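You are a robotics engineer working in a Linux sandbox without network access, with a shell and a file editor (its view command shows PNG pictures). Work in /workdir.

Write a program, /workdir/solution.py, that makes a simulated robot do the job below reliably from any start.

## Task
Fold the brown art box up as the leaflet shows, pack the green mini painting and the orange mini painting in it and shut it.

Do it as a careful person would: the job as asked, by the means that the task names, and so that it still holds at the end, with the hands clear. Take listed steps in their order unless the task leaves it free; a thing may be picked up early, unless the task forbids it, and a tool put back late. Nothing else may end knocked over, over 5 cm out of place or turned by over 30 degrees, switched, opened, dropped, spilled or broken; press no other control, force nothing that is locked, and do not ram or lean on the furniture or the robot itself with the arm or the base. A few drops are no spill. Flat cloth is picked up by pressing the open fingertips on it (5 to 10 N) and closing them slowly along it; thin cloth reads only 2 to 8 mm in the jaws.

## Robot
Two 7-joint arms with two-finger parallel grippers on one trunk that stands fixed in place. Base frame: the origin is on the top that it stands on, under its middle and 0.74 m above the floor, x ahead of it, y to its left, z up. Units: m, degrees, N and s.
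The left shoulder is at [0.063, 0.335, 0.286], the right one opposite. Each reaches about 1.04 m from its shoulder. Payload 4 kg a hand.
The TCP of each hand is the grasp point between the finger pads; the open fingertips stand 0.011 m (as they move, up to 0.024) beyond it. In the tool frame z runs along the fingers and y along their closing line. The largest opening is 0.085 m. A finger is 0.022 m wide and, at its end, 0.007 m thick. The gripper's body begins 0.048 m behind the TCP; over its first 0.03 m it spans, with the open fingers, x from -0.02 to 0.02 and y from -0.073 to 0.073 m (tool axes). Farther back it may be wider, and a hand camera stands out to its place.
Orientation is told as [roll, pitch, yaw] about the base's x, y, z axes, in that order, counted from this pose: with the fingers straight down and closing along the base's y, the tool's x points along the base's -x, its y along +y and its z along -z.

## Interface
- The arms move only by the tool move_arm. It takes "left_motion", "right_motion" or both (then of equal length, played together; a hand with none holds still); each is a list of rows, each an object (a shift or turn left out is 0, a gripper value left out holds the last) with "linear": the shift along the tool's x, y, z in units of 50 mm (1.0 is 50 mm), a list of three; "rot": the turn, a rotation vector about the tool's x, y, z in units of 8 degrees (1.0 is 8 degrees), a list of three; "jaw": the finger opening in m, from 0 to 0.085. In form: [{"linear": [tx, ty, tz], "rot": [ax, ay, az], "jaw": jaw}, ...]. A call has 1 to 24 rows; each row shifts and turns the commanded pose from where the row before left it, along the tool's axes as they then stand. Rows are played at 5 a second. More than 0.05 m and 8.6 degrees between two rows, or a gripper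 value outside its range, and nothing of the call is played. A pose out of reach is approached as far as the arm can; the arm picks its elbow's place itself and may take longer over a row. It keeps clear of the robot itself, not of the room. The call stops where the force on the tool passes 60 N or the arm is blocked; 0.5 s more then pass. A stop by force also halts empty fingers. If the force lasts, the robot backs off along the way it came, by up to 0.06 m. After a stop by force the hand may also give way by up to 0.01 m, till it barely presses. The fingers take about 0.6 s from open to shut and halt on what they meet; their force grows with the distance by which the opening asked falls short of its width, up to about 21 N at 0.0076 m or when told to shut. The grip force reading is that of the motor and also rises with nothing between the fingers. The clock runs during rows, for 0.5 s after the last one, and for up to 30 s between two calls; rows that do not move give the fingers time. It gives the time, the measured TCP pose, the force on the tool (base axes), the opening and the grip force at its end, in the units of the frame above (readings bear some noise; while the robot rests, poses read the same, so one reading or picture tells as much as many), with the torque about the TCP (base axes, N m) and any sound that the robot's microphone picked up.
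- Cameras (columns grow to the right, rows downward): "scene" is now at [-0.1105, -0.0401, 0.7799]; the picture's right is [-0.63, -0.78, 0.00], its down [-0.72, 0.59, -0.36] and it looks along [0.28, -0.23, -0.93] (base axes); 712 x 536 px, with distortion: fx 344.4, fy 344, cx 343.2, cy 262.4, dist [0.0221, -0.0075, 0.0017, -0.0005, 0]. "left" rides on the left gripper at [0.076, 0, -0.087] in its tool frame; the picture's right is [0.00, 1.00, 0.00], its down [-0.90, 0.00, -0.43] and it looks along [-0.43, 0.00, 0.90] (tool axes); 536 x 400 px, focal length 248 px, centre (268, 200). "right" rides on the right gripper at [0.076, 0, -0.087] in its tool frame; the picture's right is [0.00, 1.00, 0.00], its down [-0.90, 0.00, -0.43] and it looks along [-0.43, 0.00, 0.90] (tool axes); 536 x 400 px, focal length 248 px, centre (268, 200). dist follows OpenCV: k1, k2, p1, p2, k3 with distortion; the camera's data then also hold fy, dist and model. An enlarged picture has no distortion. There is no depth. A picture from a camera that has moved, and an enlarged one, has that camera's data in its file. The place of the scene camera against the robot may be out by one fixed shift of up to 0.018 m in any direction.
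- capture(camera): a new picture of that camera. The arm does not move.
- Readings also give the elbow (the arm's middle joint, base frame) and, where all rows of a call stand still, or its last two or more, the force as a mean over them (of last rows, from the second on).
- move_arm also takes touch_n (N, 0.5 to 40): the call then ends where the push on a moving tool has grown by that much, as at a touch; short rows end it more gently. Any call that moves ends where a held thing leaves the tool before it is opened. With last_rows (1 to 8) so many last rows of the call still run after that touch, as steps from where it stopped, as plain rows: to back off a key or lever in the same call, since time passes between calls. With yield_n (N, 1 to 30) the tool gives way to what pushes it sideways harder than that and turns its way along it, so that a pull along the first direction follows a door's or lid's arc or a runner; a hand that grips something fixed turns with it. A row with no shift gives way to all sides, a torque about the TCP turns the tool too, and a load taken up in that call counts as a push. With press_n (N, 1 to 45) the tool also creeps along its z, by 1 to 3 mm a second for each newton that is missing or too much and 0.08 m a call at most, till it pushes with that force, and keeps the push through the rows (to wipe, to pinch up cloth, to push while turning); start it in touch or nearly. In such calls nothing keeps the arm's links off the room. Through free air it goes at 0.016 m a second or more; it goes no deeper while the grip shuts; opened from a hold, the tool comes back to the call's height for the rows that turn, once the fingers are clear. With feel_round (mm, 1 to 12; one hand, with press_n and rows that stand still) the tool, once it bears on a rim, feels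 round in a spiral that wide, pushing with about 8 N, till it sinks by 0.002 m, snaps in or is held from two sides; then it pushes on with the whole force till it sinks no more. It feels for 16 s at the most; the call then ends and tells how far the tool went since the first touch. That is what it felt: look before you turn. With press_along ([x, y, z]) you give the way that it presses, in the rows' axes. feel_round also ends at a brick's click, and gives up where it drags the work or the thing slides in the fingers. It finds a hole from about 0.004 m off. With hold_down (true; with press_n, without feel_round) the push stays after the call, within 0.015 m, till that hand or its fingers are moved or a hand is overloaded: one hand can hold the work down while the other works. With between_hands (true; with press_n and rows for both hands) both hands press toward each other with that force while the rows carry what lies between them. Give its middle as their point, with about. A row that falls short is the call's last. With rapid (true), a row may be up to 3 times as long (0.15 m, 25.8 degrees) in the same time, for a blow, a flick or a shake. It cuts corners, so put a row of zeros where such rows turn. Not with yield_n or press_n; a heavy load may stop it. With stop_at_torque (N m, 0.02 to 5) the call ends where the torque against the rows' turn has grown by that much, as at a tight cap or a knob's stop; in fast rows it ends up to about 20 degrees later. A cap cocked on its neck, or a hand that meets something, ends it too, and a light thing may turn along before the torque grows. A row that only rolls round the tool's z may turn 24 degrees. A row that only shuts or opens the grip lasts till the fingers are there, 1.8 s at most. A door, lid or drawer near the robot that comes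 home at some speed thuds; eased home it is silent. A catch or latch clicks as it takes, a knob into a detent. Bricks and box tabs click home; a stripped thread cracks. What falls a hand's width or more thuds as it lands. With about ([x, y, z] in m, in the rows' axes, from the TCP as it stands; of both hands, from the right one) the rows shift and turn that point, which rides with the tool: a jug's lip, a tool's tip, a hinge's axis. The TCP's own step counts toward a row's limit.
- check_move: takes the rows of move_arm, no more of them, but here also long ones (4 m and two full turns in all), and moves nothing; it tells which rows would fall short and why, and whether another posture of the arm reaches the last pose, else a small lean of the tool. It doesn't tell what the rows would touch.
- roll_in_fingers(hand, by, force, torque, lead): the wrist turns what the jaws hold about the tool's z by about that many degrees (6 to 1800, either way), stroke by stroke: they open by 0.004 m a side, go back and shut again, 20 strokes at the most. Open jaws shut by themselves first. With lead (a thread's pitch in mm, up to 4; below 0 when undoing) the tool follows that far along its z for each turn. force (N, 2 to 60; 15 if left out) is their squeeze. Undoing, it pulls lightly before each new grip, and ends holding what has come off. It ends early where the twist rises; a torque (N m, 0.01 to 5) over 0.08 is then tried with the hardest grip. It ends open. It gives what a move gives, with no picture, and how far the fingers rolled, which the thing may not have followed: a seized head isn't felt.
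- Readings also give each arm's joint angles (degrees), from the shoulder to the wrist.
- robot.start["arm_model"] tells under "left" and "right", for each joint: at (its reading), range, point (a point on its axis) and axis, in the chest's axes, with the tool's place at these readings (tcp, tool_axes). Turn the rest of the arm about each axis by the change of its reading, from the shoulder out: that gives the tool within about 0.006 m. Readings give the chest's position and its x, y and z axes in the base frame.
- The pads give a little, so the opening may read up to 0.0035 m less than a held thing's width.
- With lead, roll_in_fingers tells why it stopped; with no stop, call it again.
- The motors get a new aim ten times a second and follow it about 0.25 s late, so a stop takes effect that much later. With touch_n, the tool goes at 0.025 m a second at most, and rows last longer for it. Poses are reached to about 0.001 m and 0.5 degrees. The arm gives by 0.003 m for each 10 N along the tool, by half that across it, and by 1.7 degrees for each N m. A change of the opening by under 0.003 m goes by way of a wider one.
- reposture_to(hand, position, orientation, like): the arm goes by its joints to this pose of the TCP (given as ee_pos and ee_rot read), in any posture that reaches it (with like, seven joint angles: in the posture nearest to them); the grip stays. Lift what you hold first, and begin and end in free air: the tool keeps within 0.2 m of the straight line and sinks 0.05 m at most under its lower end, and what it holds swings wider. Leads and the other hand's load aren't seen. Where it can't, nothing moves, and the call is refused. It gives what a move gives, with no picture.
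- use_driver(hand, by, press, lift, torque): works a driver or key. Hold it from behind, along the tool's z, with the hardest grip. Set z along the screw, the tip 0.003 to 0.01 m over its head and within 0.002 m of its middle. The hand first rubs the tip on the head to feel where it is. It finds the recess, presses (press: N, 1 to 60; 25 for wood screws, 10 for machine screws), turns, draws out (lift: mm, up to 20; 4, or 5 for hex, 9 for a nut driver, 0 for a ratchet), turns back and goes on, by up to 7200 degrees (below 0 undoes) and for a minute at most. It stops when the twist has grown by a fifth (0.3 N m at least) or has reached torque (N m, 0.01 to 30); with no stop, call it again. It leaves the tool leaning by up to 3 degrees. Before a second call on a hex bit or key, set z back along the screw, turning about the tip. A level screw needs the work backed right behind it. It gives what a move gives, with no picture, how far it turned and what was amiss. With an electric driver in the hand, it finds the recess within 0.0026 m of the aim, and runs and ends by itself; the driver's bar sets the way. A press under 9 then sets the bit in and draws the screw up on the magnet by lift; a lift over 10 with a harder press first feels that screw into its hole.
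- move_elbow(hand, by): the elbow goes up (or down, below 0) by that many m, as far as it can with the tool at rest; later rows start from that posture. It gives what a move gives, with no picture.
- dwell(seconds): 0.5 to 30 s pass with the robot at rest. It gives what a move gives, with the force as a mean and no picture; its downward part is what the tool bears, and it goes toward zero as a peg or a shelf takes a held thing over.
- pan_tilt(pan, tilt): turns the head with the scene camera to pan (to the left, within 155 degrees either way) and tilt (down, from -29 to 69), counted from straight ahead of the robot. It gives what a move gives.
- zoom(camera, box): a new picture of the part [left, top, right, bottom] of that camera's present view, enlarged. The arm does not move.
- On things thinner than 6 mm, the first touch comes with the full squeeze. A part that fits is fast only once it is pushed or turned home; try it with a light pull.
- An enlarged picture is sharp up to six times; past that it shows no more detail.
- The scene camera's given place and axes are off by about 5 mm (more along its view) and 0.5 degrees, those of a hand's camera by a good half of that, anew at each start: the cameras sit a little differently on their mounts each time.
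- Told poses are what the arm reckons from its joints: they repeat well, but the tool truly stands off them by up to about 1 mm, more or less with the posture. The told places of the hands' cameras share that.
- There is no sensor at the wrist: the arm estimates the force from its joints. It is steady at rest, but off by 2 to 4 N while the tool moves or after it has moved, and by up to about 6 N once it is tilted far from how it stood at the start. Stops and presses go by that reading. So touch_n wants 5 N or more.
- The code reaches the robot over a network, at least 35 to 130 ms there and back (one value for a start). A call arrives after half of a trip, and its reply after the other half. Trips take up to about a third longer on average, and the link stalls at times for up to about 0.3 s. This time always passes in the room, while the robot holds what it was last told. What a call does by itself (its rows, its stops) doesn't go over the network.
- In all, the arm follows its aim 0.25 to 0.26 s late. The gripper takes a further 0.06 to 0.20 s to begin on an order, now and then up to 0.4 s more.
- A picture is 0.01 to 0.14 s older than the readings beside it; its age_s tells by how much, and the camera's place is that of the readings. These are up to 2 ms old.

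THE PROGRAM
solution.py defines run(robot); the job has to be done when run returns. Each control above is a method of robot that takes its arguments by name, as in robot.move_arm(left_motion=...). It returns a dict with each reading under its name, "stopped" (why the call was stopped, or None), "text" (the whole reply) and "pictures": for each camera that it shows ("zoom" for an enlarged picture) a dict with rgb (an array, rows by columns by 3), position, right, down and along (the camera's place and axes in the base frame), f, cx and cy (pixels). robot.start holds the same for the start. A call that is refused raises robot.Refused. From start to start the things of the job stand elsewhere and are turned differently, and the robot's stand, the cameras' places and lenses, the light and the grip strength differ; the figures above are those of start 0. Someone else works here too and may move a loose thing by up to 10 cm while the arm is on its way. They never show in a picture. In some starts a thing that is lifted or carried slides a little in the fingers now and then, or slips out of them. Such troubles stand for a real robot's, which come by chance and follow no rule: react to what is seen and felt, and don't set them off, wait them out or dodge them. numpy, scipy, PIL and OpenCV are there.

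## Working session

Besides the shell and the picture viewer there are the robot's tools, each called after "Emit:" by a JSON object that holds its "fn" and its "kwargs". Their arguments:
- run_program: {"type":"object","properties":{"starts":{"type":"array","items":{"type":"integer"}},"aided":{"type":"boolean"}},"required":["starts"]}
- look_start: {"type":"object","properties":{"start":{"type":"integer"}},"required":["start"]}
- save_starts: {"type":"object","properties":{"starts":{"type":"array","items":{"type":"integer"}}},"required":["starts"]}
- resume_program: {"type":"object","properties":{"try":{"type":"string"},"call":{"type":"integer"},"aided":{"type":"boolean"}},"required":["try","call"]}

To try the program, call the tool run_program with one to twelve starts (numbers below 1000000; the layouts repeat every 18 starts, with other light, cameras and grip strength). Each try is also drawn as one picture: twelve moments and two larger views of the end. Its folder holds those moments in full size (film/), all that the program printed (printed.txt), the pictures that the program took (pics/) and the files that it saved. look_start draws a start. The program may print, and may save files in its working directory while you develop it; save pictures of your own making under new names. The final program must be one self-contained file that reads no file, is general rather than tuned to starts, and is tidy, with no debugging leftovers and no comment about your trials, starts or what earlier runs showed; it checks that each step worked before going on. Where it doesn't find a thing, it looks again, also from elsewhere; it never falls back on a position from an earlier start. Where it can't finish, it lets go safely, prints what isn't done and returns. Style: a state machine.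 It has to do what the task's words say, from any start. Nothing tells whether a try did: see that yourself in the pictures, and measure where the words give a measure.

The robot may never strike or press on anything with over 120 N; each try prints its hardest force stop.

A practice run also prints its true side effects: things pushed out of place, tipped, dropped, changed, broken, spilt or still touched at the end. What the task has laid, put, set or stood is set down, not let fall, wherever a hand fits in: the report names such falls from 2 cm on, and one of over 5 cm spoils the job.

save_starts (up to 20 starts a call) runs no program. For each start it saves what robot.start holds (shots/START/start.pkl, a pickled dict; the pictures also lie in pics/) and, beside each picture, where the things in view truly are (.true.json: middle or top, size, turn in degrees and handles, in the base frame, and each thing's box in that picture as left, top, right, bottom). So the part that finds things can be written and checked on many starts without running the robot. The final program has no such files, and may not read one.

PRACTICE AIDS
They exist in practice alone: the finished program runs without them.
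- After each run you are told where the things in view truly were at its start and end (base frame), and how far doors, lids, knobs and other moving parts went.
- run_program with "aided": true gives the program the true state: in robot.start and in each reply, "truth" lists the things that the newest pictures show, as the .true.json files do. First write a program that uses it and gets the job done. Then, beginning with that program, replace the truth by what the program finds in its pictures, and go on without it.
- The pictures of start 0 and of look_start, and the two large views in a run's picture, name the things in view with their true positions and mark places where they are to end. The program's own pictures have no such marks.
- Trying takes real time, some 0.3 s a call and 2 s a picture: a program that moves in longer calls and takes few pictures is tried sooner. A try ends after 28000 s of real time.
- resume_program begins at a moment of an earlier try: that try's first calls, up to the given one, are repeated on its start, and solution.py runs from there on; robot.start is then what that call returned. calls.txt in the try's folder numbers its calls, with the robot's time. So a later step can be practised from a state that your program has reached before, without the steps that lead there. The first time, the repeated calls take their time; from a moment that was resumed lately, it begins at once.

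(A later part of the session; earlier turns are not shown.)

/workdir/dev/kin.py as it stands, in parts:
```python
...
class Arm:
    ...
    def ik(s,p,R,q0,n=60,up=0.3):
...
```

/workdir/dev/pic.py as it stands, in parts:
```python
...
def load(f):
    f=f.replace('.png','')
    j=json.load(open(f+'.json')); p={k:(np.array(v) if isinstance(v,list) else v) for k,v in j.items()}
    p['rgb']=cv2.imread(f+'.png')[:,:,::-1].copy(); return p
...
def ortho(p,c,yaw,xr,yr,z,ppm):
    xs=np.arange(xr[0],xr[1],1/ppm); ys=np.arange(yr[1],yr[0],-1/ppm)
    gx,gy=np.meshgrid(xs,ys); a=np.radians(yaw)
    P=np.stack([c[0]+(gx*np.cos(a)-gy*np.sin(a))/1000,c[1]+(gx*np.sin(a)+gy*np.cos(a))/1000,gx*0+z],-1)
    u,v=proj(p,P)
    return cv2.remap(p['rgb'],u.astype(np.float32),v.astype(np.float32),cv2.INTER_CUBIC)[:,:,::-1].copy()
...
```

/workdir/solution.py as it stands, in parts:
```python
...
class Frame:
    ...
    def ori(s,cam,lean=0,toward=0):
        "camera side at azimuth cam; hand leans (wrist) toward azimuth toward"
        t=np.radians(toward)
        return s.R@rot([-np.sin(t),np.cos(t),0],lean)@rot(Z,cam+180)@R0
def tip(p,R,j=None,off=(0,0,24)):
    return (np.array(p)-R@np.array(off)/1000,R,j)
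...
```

```bash
cd /workdir; ls; ls dev; cat dev/lib0.py; cat dev/run.sh; cat dev/pr.sh; cat dev/pic.py; cat dev/kin.py; ls tries 2>/dev/null | tail -20
```

```text
__pycache__
dev
pics
runs
shots
solution.py
start0
kin.py
lib0.py
mont.py
pic.py
pr.sh
run.sh
import numpy as np, cv2, json, pickle
from scipy.spatial.transform import Rotation as Rot, Slerp
R0=np.diag([-1.,1.,-1.])
def rpy2R(r): return Rot.from_euler('xyz',r,degrees=True).as_matrix()@R0
def R2rpy(R): return Rot.from_matrix(R@R0).as_euler('xyz',degrees=True)
def rot(axis,deg):
    a=np.array(axis,float); return Rot.from_rotvec(a/np.linalg.norm(a)*np.radians(deg)).as_matrix()
X,Y,Z=np.eye(3)
np.set_printoptions(precision=4,suppress=True,linewidth=200)
KNOWN={'taken','stopped','text','time_s','pictures','truth','chest position','chest axes','head pan, tilt','arm_model'}
class Rig:
    def __init__(s,robot):
        s.robot=robot; s.r=robot.start; s.truth={}; s.cmd={}; s.jaw={}
        for h in('left','right'): s.sync(h); s.jaw[h]=None
        s.note(s.r)
    def note(s,r):
        if 'left_ee_pos' in r: s.r=r
        for t in r.get('truth',[]) or []: s.truth[t['name'].replace('brown art box ','')]=t
        s.last=r
        for l in r['text'].split('\n'):
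            if l and l.split(':')[0] not in r and l!='taken' and 'cx and cy' not in l: print('  >>',l)
        for k in r:
            if k not in KNOWN and "cx and cy" not in k and not k.startswith(('left_','right_','left joints','right joints')): print('  >>>',k,r[k])
        return r
    def meas(s,h): return np.array(s.r[h+'_ee_pos']),rpy2R(s.r[h+'_ee_rot'])
    def sync(s,h): s.cmd[h]=s.meas(h)
    def rows(s,h,poses):
        p,R=s.cmd[h]; out=[]
        for q,Q,j in poses:
            row={'linear':list(map(float,R.T@(q-p)/0.05)),'rot':list(map(float,np.degrees(Rot.from_matrix(R.T@Q).as_rotvec())/8))}
            if j is not None: row['jaw']=float(j); s.jaw[h]=j
            out.append(row); p,R=q,Q
        s.cmd[h]=(p,R); return out
    def dense(s,h,way,step=0.04,ang=8):
        p,R=s.cmd[h]; out=[]
        for w in way:
            q,Q,j=(list(w)+[None,None])[:3]
            q=p if q is None else np.array(q,float); Q=R if Q is None else Q
            rv=Rot.from_matrix(R.T@Q).as_rotvec()
            n=max(1,int(np.ceil(max(np.linalg.norm(q-p)/step,np.degrees(np.linalg.norm(rv))/ang)-1e-6)))
            for i in range(1,n+1): out.append((p+(q-p)*i/n,R@Rot.from_rotvec(rv*i/n).as_matrix(),j))
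            p,R=q,Q
        return out
    def move(s,left=None,right=None,step=0.04,ang=8,soft=False,**kw):
        P={h:s.dense(h,w,step,ang) for h,w in(('left',left),('right',right)) if w}
        n=max(map(len,P.values()))
        for h in P: P[h]+= [P[h][-1]]*(n-len(P[h]))
        for i in range(0,n,24):
            r=s.note(s.robot.move_arm(**{h+'_motion':s.rows(h,P[h][i:i+24]) for h in P},**kw))
            if r['stopped'] or 'out of reach' in r['text']:
                print('STOPPED',r['stopped'])
                if 'touch_n' not in kw and not soft: raise RuntimeError('stopped')
                for h in P: s.sync(h)
                break
        return r
    def go(s,h,*way,**kw): return s.move(**{h:list(way)},**kw)
    def show(s,tag='',hs=('left','right')):
        o=f"{tag}"
        for h in hs:
            p,R=s.meas(h)
            o+=f" | {h[0]} e={np.round((p-s.cmd[h][0])*1000,1)} da={np.degrees(Rot.from_matrix(R@s.cmd[h][1].T).magnitude()):.1f} F={s.r[h+'_wrist_force']} w={s.r[h+'_grip_width']}"
        print(o)
    def cap(s,c): return s.note(s.robot.capture(camera=c))['pictures'][c]
    def angles(s,tag=''):
        T={t['name'].replace('brown art box ',''):t for t in s.last.get('truth',[])}
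        b=T.get('brown art box')
        print(tag,'ANG',' '.join(f"{''.join(w[0] for w in k.split())}={v['now']}" for k,v in sorted(T.items()) if 'now' in v and abs(v['now'])>0.5), b and (b['centre'],b['yaw'],b['tilt']))
class Frame:
    def __init__(s,c,yaw): s.c=np.array([c[0],c[1],0.]); s.yaw=yaw; s.R=rot(Z,yaw)
    def p(s,x,y,z): return s.c+s.R@np.array([x,y,z])/1000
    def inv(s,p): return s.R.T@(np.array(p)-s.c)*1000
    def ori(s,cam,lean=0,toward=0):
        "camera side at azimuth cam; hand leans (wrist) toward azimuth toward"
        t=np.radians(toward)
        return s.R@rot([-np.sin(t),np.cos(t),0],lean)@rot(Z,cam+180)@R0
def tip(p,R,j=None,off=(0,0,24)):
    return (np.array(p)-R@np.array(off)/1000,R,j)
def tframe(g):
    b=g.truth['brown art box']; T=g.truth
    return Frame(b['centre'],b['yaw']-90)
def repo(g,h,pose,like=None):
    kw={} if like is None else {'like':[float(x) for x in like]}
    r=g.note(g.robot.reposture_to(hand=h,position=[float(x) for x in pose[0]],orientation=[float(x) for x in R2rpy(pose[1])],**kw))
    g.cmd[h]=(np.array(pose[0]),pose[1]); return r

def chk(g,**way):
    sv=dict(g.cmd),dict(g.jaw)
    P={h:[(np.array(w[0]),w[1],None) for w in way[h]] for h in way}
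    r=g.robot.check_move(**{h+'_motion':g.rows(h,P[h]) for h in P})
    g.cmd,g.jaw=sv
    return r['text']

def low(R,hx=11,hy=7.3):
    "how far the lowest corner of the shut fingertip lies under the tip's middle (mm)"
    return abs(R[2,0])*hx+abs(R[2,1])*hy
def hold(g,h,n=20):
    R=g.cmd[h][1]
    r=g.note(g.robot.move_arm(**{h+'_motion':[{'linear':[0,0,0]}]*3},press_n=n,press_along=list(map(float,R.T@-Z)),hold_down=True))
    g.sync(h); return r
#!/bin/bash
# usage: dev/run.sh libs... < body
cd /workdir; (for f in "$@"; do cat dev/$f.py; echo; done; cat) > solution.py; python3 -m py_compile solution.py
#!/bin/bash
d=$(ls -d /workdir/runs/* | tail -1); echo $d; cat $d/printed.txt | cut -c1-${1:-330}
import cv2,json,numpy as np
def load(f):
    f=f.replace('.png','')
    j=json.load(open(f+'.json')); p={k:(np.array(v) if isinstance(v,list) else v) for k,v in j.items()}
    p['rgb']=cv2.imread(f+'.png')[:,:,::-1].copy(); return p
def proj(p,P):
    d=P-p['position']; z=d@p['along']
    x=(d@p['right'])/z; y=(d@p['down'])/z
    if 'dist' in p:
        k1,k2,p1,p2,k3=p['dist']; r2=x*x+y*y; k=1+k1*r2+k2*r2*r2+k3*r2**3
        x,y=x*k+2*p1*x*y+p2*(r2+2*x*x),y*k+p1*(r2+2*y*y)+2*p2*x*y
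    return p['cx']+p['f']*x,p['cy']+p.get('fy',p['f'])*y
def ortho(p,c,yaw,xr,yr,z,ppm):
    xs=np.arange(xr[0],xr[1],1/ppm); ys=np.arange(yr[1],yr[0],-1/ppm)
    gx,gy=np.meshgrid(xs,ys); a=np.radians(yaw)
    P=np.stack([c[0]+(gx*np.cos(a)-gy*np.sin(a))/1000,c[1]+(gx*np.sin(a)+gy*np.cos(a))/1000,gx*0+z],-1)
    u,v=proj(p,P)
    return cv2.remap(p['rgb'],u.astype(np.float32),v.astype(np.float32),cv2.INTER_CUBIC)[:,:,::-1].copy()
def grid(im,xr,yr,ppm,st=20):
    for x in range(int(np.ceil(xr[0]/st))*st,xr[1],st):
        u=int((x-xr[0])*ppm); im[::4,u]=(255,0,0); cv2.putText(im,str(x),(u+2,12),0,0.4,(0,0,255),1)
    for y in range(int(np.ceil(yr[0]/st))*st+st,yr[1],st):
        v=int((yr[1]-y)*ppm); im[v,::4]=(255,0,0); cv2.putText(im,str(y),(2,v-2),0,0.4,(0,0,255),1)
    return im
import numpy as np
from scipy.spatial.transform import Rotation as Rot
def _rod(a,t):
    K=np.array([[0,-a[2],a[1]],[a[2],0,-a[0]],[-a[1],a[0],0]]); return np.eye(3)+np.sin(t)*K+(1-np.cos(t))*K@K
class Arm:
    def __init__(s,m,chest):
        s.at=np.radians(m['at']); s.lim=np.radians(m['range']); s.pt=np.array(m['point'])+chest
        s.ax=np.array(m['axis']); s.ax/=np.linalg.norm(s.ax,axis=1)[:,None]
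        s.tcp=np.array(m['tcp'])+chest; s.R=Rot.from_matrix(np.array(m['tool_axes']).T).as_matrix()
    def fk(s,q):
        R=np.eye(3); t=np.zeros(3); P=[];A=[]
        for i in range(7):
            P.append(R@s.pt[i]+t); A.append(R@s.ax[i])
            Q=_rod(s.ax[i],q[i]-s.at[i]); t=t+R@(s.pt[i]-Q@s.pt[i]); R=R@Q
        return R@s.tcp+t,R@s.R,np.array(P),np.array(A)
    def ik(s,p,R,q0,n=60,up=0.3):
        q=np.array(q0,float)
        for it in range(n):
            t,Q,P,A=s.fk(q)
            e=np.r_[p-t,0.3*Rot.from_matrix(R@Q.T).as_rotvec()]
            J=np.vstack([np.cross(A,t-P).T,0.3*A.T])
            Ji=J.T@np.linalg.inv(J@J.T+1e-4*np.eye(6))
            g=np.r_[np.cross(A[:3],P[3]-P[:3])[:,2],0,0,0,0]*up*5*(it<n-10)
            dq=Ji@e+(np.eye(7)-Ji@J)@g
            q+=dq*min(1,0.4/max(1e-9,abs(dq).max()))
        t,Q,P,A=s.fk(q)
        err=np.linalg.norm(p-t)+0.3*Rot.from_matrix(R@Q.T).magnitude()
        q=(q+np.pi)%(2*np.pi)-np.pi
        return q,err,P
```

View /workdir/start0/pics/000_scene.png

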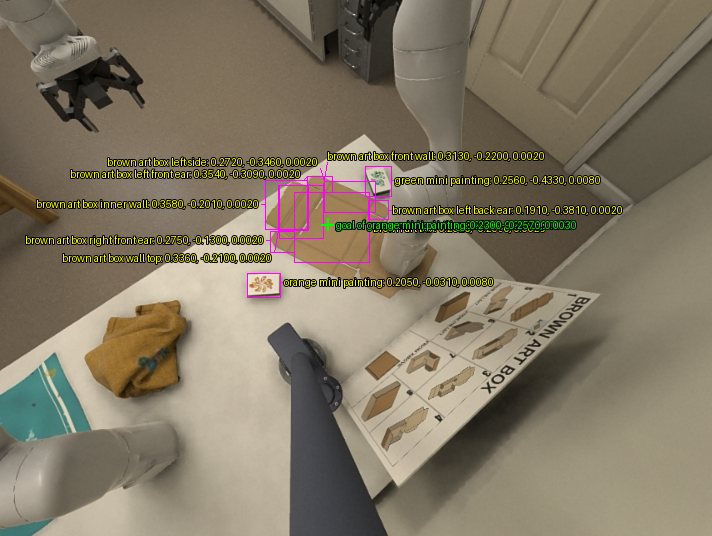

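```bash
cd /workdir; ls runs; cat solution.py | sed -n '/^def run/,$p'; python3 - <<'E'
import sys; sys.path.insert(0,'dev')
import pickle,json,glob,numpy as np,cv2
from pic import *
ims=[]
for s in range(18):
    d=pickle.load(open(f'shots/{s}/start.pkl','rb'))
    p={k:(np.array(v) if isinstance(v,list) else v) for k,v in d['pictures']['scene'].items()}
    im=ortho(p,(0,0),90,(-750,450),(-550,250),0,0.33)
    im=cv2.flip(im,-1)
    cv2.putText(im,str(s),(5,20),0,0.7,(0,0,255),2)
    ims.append(im)
rows=[np.hstack(ims[i:i+4]) for i in range(0,16,4)]
rows.append(np.hstack(ims[16:]+[ims[0]*0]*2))
cv2.imwrite('/tmp/all.png',np.vstack(rows))
E
```

```text
002_start15
003_start0
004_start10
005_start10
006_start10
007_start10
008_start10
009_start10
010_start10
011_start10
012_start10
013_start10
014_start10
015_start10
016_start10
017_start10
def run(robot):
    g=Rig(robot); B=Frame([0.261,-0.120],-1.1)
    R=B.ori(-80)
    g.go('left',([0.3,0.15,0.2],g.cmd['left'][1]))
    for dz,d,st,a in((1.5,(40,0),0.01,0),(4,(0,40),0.01,0),(8,(0,-40),0.01,0),(4,(0,40),0.003,0),(4,(0,-40),0.02,0),(4,(0,0),0.01,15),(4,(0,0),0.01,-15),(4,(20,0),0.01,0)):
        R=B.ori(-80)
        g.go('right',(B.p(20,0,40),R,0.085),(B.p(20,0,13.7-dz),R)); g.show((dz,d,st,a),['right'])
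        g.go('right',(B.p(20+d[0],d[1],13.7-dz),B.ori(-80+a)),step=st,ang=3); g.show('  ',['right'])
        g.go('right',(B.p(20+d[0],d[1],60),B.ori(-80+a))); g.cap('right'); b=g.truth['brown art box']; print('   moved',B.inv(b['centre']).round(),b['yaw']); B=tframe(g)
```

View /tmp/all.png

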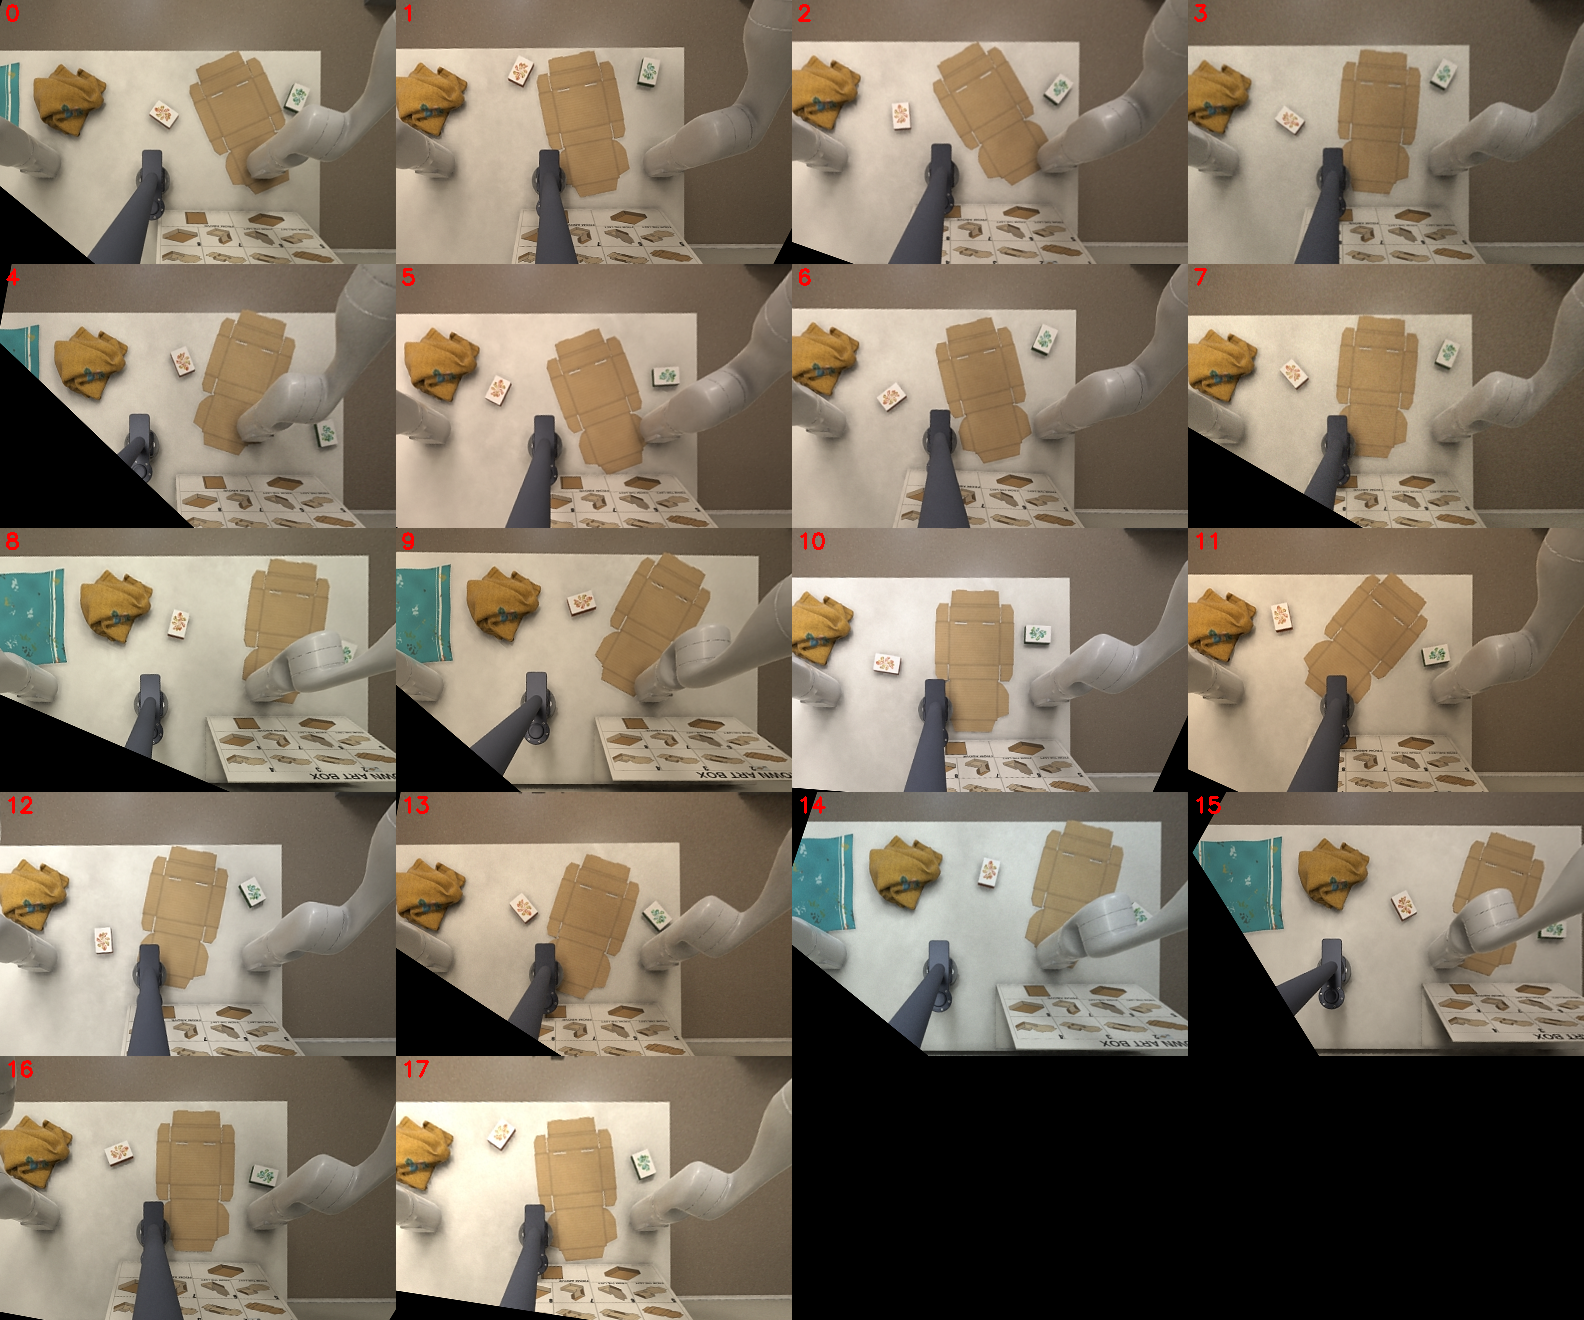

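```bash
cd /workdir; python3 - <<'E'
import pickle,numpy as np
d=pickle.load(open('shots/10/start.pkl','rb'))
np.set_printoptions(precision=3,suppress=True,linewidth=200)
for h in ('left','right'):
    m=d['arm_model'][h]
    for k,v in m.items(): print(h,k,np.array(v).tolist())
print({k:v for k,v in d.items() if k not in('pictures','arm_model','text','truth')})
import json,glob
for f in glob.glob('shots/10/**/*scene*.true.json',recursive=True):
    for t in json.load(open(f)): print(t)
E
for s in $(seq 0 17); do python3 - $s <<'E'
import pickle,sys
d=pickle.load(open(f'/workdir/shots/{sys.argv[1]}/start.pkl','rb'))
print(sys.argv[1],d['left_ee_pos'],d['left_joint angles'],d['right_ee_pos'],d['right_joint angles'],d['head pan, tilt'])
E
done
```

```text
left at [46.71, 26.16, -3.08, 84.65, 1.48, 69.22, 130.01]
left range [[-175.0, 175.0], [-126.0, 126.0], [-175.0, 175.0], [2.0, 145.0], [-175.0, 175.0], [-117.0, 117.0], [-175.0, 175.0]]
left point [[0.06, 0.33, -0.1283], [0.0639, 0.3337, 0.0], [0.1321, 0.2705, 0.1889], [0.1909, 0.1989, 0.3779], [0.3113, 0.0455, 0.3041], [0.3749, -0.0305, 0.2665], [0.3748, -0.0306, 0.0991]]
left axis [[0.0, 0.0, -1.0], [0.7279, 0.6857, 0.0], [0.3023, -0.3209, 0.8976], [0.7599, 0.6496, -0.0237], [0.6011, -0.7162, -0.3546], [0.7661, 0.6428, 0.0005], [0.0005, 0.0001, -1.0]]
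left slides [False, False, False, False, False, False, False]
left tcp [0.3749, -0.0306, -0.043]
left tool_axes [[-1.0, 0.0002, -0.0005], [0.0002, 1.0, 0.0001], [0.0005, 0.0001, -1.0]]
right at [-24.47, 21.98, 23.21, 78.59, -8.56, 81.14, -132.64]
right range [[-175.0, 175.0], [-126.0, 126.0], [-175.0, 175.0], [2.0, 145.0], [-175.0, 175.0], [-117.0, 117.0], [-175.0, 175.0]]
right point [[0.06, -0.33, -0.1283], [0.0578, -0.3349, 0.0], [0.1268, -0.3733, 0.1951], [0.203, -0.4016, 0.3893], [0.3468, -0.549, 0.3563], [0.4176, -0.626, 0.34], [0.4177, -0.626, 0.1725]]
right axis [[0.0, 0.0, 1.0], [0.4142, 0.9102, 0.0], [-0.3407, 0.155, -0.9273], [0.7134, 0.6851, -0.1476], [-0.6677, 0.7284, 0.1537], [0.7371, 0.6758, -0.0005], [0.0002, 0.0006, 1.0]]
right slides [False, False, False, False, False, False, False]
right tcp [0.4177, -0.6261, 0.0305]
right tool_axes [[-1.0, 0.0021, 0.0001], [0.0021, 1.0, -0.0006], [-0.0002, -0.0006, -1.0]]
{'stopped': None, 'time_s': 0.0, 'left_ee_pos': [0.3749, -0.0307, 0.2428], 'left_ee_rot': [0.0, 0.0, 0.0], 'left_wrist_force': [0.0, 0.0, 0.0], 'left_ft_torque': [0.0, 0.0, 0.0], 'left_grip_width': 0.0853, 'left_grasp_force': 0.1, 'left_joint angles': [46.7, 26.2, -3.1, 84.7, 1.5, 69.2, 130.0], 'left_elbow': [0.191, 0.1993, 0.6639], 'right_ee_pos': [0.4177, -0.6261, 0.3164], 'right_ee_rot': [0.0, 0.0, -0.1], 'right_wrist_force': [0.0, 0.0, 0.0], 'right_ft_torque': [0.0, 0.0, 0.0], 'right_grip_width': 0.0853, 'right_grasp_force': 0.2, 'right_joint angles': [-24.5, 22.0, 23.2, 78.6, -8.6, 81.1, -132.6], 'right_elbow': [0.2031, -0.4021, 0.6749], 'chest position': [0.0, -0.0001, 0.2859], 'chest axes': [[1.0, 0.0, 0.0], [0.0, 1.0, 0.0], [0.0, 0.0, 1.0]], 'head pan, tilt': [-3.9, 67.3]}
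time_s
things
0 [0.543, -0.0032, 0.2916] [28.8, 41.2, -13.9, 50.2, 9.1, 89.4, 140.6] [0.4541, -0.5925, 0.2428] [-17.7, 26.2, 24.5, 86.5, -11.2, 69.7, -136.1] [-38.9, 68.8]
1 [0.5432, -0.0126, 0.2835] [31.9, 41.8, -8.3, 49.9, 5.5, 88.7, 141.8] [0.5521, -0.4459, 0.2525] [15.5, 35.0, 51.0, 79.1, -27.1, 78.5, -144.4] [-3.7, 65.7]
2 [0.3713, -0.0604, 0.2362] [47.4, 29.3, -6.3, 80.9, 3.3, 70.0, 126.0] [0.4298, -0.4572, 0.2689] [24.2, 18.6, 57.8, 99.7, -16.8, 70.8, -142.0] [-19.3, 63.7]
3 [0.3758, -0.0103, 0.2607] [52.6, 23.3, 8.4, 85.7, -3.5, 71.2, 136.2] [0.4361, -0.6137, 0.3072] [-20.8, 23.3, 25.3, 78.6, -9.9, 80.2, -134.1] [-7.4, 66.0]
4 [0.3748, -0.0326, 0.2767] [36.4, 26.4, -19.8, 79.7, 8.9, 75.5, 123.5] [0.4612, -0.5487, 0.2431] [-5.8, 25.2, 34.0, 90.0, -14.7, 69.4, -137.5] [-43.4, 53.3]
5 [0.5414, -0.0497, 0.3135] [35.3, 46.3, -9.5, 35.9, 7.0, 98.1, 139.1] [0.4218, -0.4426, 0.3322] [28.3, 12.8, 57.8, 92.8, -11.1, 80.4, -149.4] [-21.1, 68.3]
6 [0.3767, 0.0096, 0.2486] [50.7, 22.0, 7.9, 90.1, -3.2, 68.0, 137.8] [0.4577, -0.4843, 0.2856] [11.9, 20.8, 47.0, 90.8, -15.6, 75.1, -142.8] [8.9, 68.8]
7 [0.5422, -0.0322, 0.3199] [33.4, 44.4, -10.5, 38.5, 7.3, 97.6, 140.0] [0.4491, -0.5809, 0.2351] [-16.7, 25.2, 24.2, 89.5, -10.9, 67.6, -137.0] [-29.7, 58.6]
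8 [0.3722, -0.0546, 0.337] [52.2, 25.5, 2.5, 68.0, -1.1, 86.6, 130.1] [0.0647, -0.8023, 0.2905] [-79.2, 23.4, 15.8, 80.5, -6.4, 76.9, -84.8] [-22.8, 53.3]
9 [0.5396, -0.062, 0.3032] [34.6, 47.9, -15.6, 35.3, 11.6, 97.7, 136.3] [0.0621, -0.6762, 0.3297] [-87.5, 5.2, 2.6, 96.8, -0.2, 77.9, -89.8] [-40.4, 62.8]
10 [0.3749, -0.0307, 0.2428] [46.7, 26.2, -3.1, 84.7, 1.5, 69.2, 130.0] [0.4177, -0.6261, 0.3164] [-24.5, 22.0, 23.2, 78.6, -8.6, 81.1, -132.6] [-3.9, 67.3]
11 [0.376, 0.0007, 0.2559] [51.6, 22.5, 8.1, 88.0, -3.3, 69.8, 137.1] [0.5071, -0.4852, 0.2473] [8.9, 29.1, 44.4, 86.6, -20.9, 72.8, -141.8] [-23.7, 68.1]
12 [0.5426, -0.0304, 0.3063] [33.5, 43.8, -9.1, 42.0, 6.3, 94.5, 140.4] [0.478, -0.5689, 0.2618] [-10.4, 27.0, 30.6, 82.7, -13.9, 74.1, -137.9] [-4.3, 69.9]
13 [0.3762, -0.0008, 0.244] [43.4, 23.5, -3.9, 88.7, 1.6, 67.9, 132.3] [0.41, -0.6312, 0.2912] [-34.0, 21.7, 10.1, 82.5, -3.9, 76.1, -135.6] [-32.8, 63.0]
14 [0.3762, -0.0107, 0.2652] [42.2, 23.6, -7.2, 84.6, 3.0, 72.0, 130.3] [0.0677, -0.8051, 0.306] [-74.0, 23.8, 23.8, 77.9, -9.5, 80.3, -82.4] [-38.9, 66.0]
15 [0.5432, -0.0048, 0.3345] [33.4, 41.2, -3.3, 41.4, 2.2, 97.5, 144.3] [0.0645, -0.8015, 0.2962] [-72.7, 23.8, 26.0, 80.1, -10.4, 78.5, -81.1] [-57.9, 60.4]
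16 [0.4508, -0.0903, 0.2748] [51.9, 38.3, 10.8, 57.7, -6.7, 84.5, 137.2] [0.416, -0.6271, 0.3199] [-25.0, 21.8, 22.8, 78.1, -8.3, 81.8, -132.5] [-9.8, 67.5]
17 [0.3729, -0.0504, 0.2391] [40.6, 29.1, -15.7, 81.8, 8.0, 70.2, 122.8] [0.4185, -0.6005, 0.2774] [-24.7, 20.8, 17.9, 87.0, -6.5, 73.1, -136.6] [-8.5, 56.7]
```

```bash
cd /workdir; cat > dev/chk.py <<'E'
"offline reach and clearance checks"
import sys,pickle; sys.path.insert(0,'/workdir/dev')
import numpy as np
from kin import Arm
_d=pickle.load(open('/workdir/shots/10/start.pkl','rb'))
ARM={h:Arm(_d['arm_model'][h],np.array(_d['chest position'])) for h in('left','right')}
def ext(w): return np.interp(w,[0,20,40,60,85],[24,23.3,21.3,17.8,11])
def boxes(w):
    e=ext(w); a=w/2; B=[]   # x0,x1,y0,y1,h0,h1
    top=np.interp(w,[0,85],[62,73])
    for s in(1,-1):
        L=[(-11,11,a,a+6.5,-e,-e+37),(-11,11,a,a+12.5,-e+6,-e+37)]
        for k in range(5):
            f0,f1=k/5,(k+1)/5; h0=-e+30+(63+e-30)*f0; h1=-e+30+(63+e-30)*f1
            y1=a+22+(top-a-22)*f1
            L.append((-18,18,a*(1-f1),y1,h0,h1))
        for b in L: B.append((b[0],b[1],*sorted((s*b[2],s*b[3])),b[4],b[5]))
    B+=[(-20,20,-top,top,63,80),(-30,30,-50,50,80,100),(-38,38,-28,28,95,150),(-28,28,-38,38,95,150),(-53,-30,-19,19,82,122),(30,100,-21,21,80,118),(38,80,-45,45,130,170),(-42,42,-30,30,150,310),(-30,30,-42,42,150,310)]
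    B=np.array(B,float); return np.c_[B[:,:4],-B[:,5],-B[:,4]]/1000
_c={}
def cloud(w):
    w=round(w)
    if w not in _c:
        B=boxes(w); P=[]
        for b in B:
            g=np.meshgrid(*[np.linspace(b[2*i],b[2*i+1],max(2,int((b[2*i+1]-b[2*i])/0.014)+2)) for i in range(3)],indexing='ij')
            m=np.zeros(g[0].shape,bool); m[[0,-1]]=True; m[:,[0,-1]]=True; m[:,:,[0,-1]]=True
            P.append(np.stack([a[m] for a in g],-1))
        _c[w]=(B,np.vstack(P))
    return _c[w]
def sd(B,P):
    c=(B[:,::2]+B[:,1::2])/2; e=(B[:,1::2]-B[:,::2])/2
    q=np.abs(P[:,None]-c)-e
    return np.linalg.norm(np.maximum(q,0),axis=2)+np.minimum(q.max(2),0)
def gap(a,b):
    out=[]
    for u,v in((a,b),(b,a)):
        B,_=cloud((u[2] or 0)*1000); _,P=cloud((v[2] or 0)*1000)
        out.append(sd(B,(P@v[1].T+v[0]-u[0])@u[1]).min())
    return min(out)*1000
def seg(a,b,c,d):
    t=np.linspace(0,1,15)[:,None]; return np.linalg.norm((a+(b-a)*t)[:,None]-(c+(d-c)*t)[None],axis=2).min()
def solve(h,pose,q0=None):
    A=ARM[h]
    q,e,P=A.ik(pose[0],pose[1],A.at if q0 is None else q0,n=40 if q0 is None else 22)
    return q,e,P
def verify(name,left,right,every=1):
    n=max(len(left),len(right)); W={'left':list(left)+[left[-1]]*(n-len(left)),'right':list(right)+[right[-1]]*(n-len(right))}
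    Q={h:[] for h in W}; E={h:0 for h in W}; G=[];F=[]
    for i in sorted(set(list(range(0,n,every))+[n-1])):
        PP={}
        for h in W:
            q,e,P=solve(h,W[h][i],Q[h][-1] if Q[h] else None); Q[h].append(q); E[h]=max(E[h],e); PP[h]=P
        G.append(gap(W['left'][i],W['right'][i]))
        F.append(min(seg(PP['left'][a],PP['left'][b],PP['right'][c],PP['right'][d]) for a,b in((3,5),(5,6)) for c,d in((3,5),(5,6)))*1000-100)
    s=f'{name:16s} gap {min(G):4.0f}@{int(np.argmin(G))} arms {min(F):4.0f}'
    for h in W:
        q=np.degrees(Q[h]); s+=f" | {h[0]} e{E[h]*1000:.0f} j2 {q[:,1].min():.0f} j4 {q[:,3].min():.0f}..{q[:,3].max():.0f} j6 {q[:,5].min():.0f}..{q[:,5].max():.0f} j7 {q[0,6]:.0f}>{abs(q[:,6]).max():.0f}"
    print(s)
E
python3 - <<'E'
import sys; sys.path.insert(0,'/workdir/dev')
from chk import *; from lib0 import *
B=Frame([0.32,-0.12],0)
for cam in(-90,-60,0,45,90):
  for x in (-50,0,120):
    verify(f'{cam} {x}',[tip(B.p(x,120,0),B.ori(cam),0)],[tip(B.p(x,-120,0),B.ori(cam),0)])
E
grep -n "def run" -A40 runs/011_start10/solution.py 2>/dev/null | head -60; ls runs/011_start10; ls runs/014_start10
```

```text
-90 -50          gap   87@0 arms  140 | l e0 j2 38 j4 117..117 j6 25..25 j7 41>41 | r e0 j2 31 j4 147..147 j6 2..2 j7 -116>116
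-90 0            gap   87@0 arms  140 | l e0 j2 40 j4 112..112 j6 29..29 j7 46>46 | r e0 j2 32 j4 138..138 j6 10..10 j7 -113>113
-90 120          gap   87@0 arms  140 | l e0 j2 46 j4 95..95 j6 39..39 j7 53>53 | r e0 j2 38 j4 117..117 j6 25..25 j7 -103>103
-60 -50          gap   92@0 arms  140 | l e0 j2 38 j4 117..117 j6 26..26 j7 14>14 | r e0 j2 31 j4 147..147 j6 2..2 j7 -91>91
-60 0            gap   92@0 arms  140 | l e0 j2 40 j4 112..112 j6 29..29 j7 18>18 | r e0 j2 32 j4 138..138 j6 10..10 j7 -88>88
-60 120          gap   92@0 arms  140 | l e0 j2 46 j4 95..95 j6 40..40 j7 25>25 | r e0 j2 38 j4 117..117 j6 25..25 j7 -75>75
0 -50            gap  116@0 arms  140 | l e0 j2 39 j4 117..117 j6 26..26 j7 -72>72 | r e0 j2 31 j4 147..147 j6 5..5 j7 35>35
0 0              gap  116@0 arms  140 | l e0 j2 40 j4 111..111 j6 29..29 j7 -64>64 | r e0 j2 32 j4 139..139 j6 13..13 j7 23>23
0 120            gap  116@0 arms  140 | l e0 j2 47 j4 94..94 j6 40..40 j7 -47>47 | r e0 j2 38 j4 118..118 j6 27..27 j7 8>8
45 -50           gap  100@0 arms  140 | l e0 j2 38 j4 117..117 j6 26..26 j7 -114>114 | r e0 j2 31 j4 147..147 j6 3..3 j7 67>67
45 0             gap  100@0 arms  140 | l e0 j2 40 j4 111..111 j6 29..29 j7 -106>106 | r e0 j2 32 j4 139..139 j6 12..12 j7 62>62
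45 120           gap  100@0 arms  140 | l e0 j2 46 j4 94..94 j6 39..39 j7 -90>90 | r e0 j2 38 j4 118..118 j6 26..26 j7 49>49
90 -50           gap   87@0 arms  140 | l e0 j2 38 j4 117..117 j6 25..25 j7 -155>155 | r e0 j2 31 j4 147..147 j6 3..3 j7 102>102
90 0             gap   87@0 arms  140 | l e0 j2 40 j4 111..111 j6 29..29 j7 -147>147 | r e0 j2 32 j4 139..139 j6 11..11 j7 100>100
90 120           gap   87@0 arms  140 | l e0 j2 46 j4 94..94 j6 39..39 j7 -133>133 | r e0 j2 38 j4 118..118 j6 26..26 j7 91>91
101:def run(robot):
102-    g=Rig(robot); B=Frame([0.261,-0.121],-1.1)
103-    L=B.ori(90,15,90)
104-    lead=lambda y,z: tip(B.p(0,y,z),L,None,(-11,0,24))
105-    arc=lambda a,r:lead(76.5+r*np.cos(np.radians(a)),1.5+r*np.sin(np.radians(a)))
106-    g.note(robot.dwell(seconds=10)); g.cap('left'); g.angles('dwell')
107-    g.go('left',lead(125,25))
108-    for a in(60,88,110,125,140,155,170):
109-        g.go('left',*[arc(b,33) for b in list(range(40,a,10))+[a]]); g.show(a,['left']); g.cap('left'); g.angles()
110-        g.go('left',*[arc(b,33) for b in list(range(40,a,10))[::-1]]); g.cap('left'); g.angles('   back')
111-    g.note(robot.dwell(seconds=20)); g.cap('left'); g.angles('dwell')
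calls.txt
film
film.png
pics
printed.txt
solution.py
calls.txt
film
film.png
pics
printed.txt
solution.py
```

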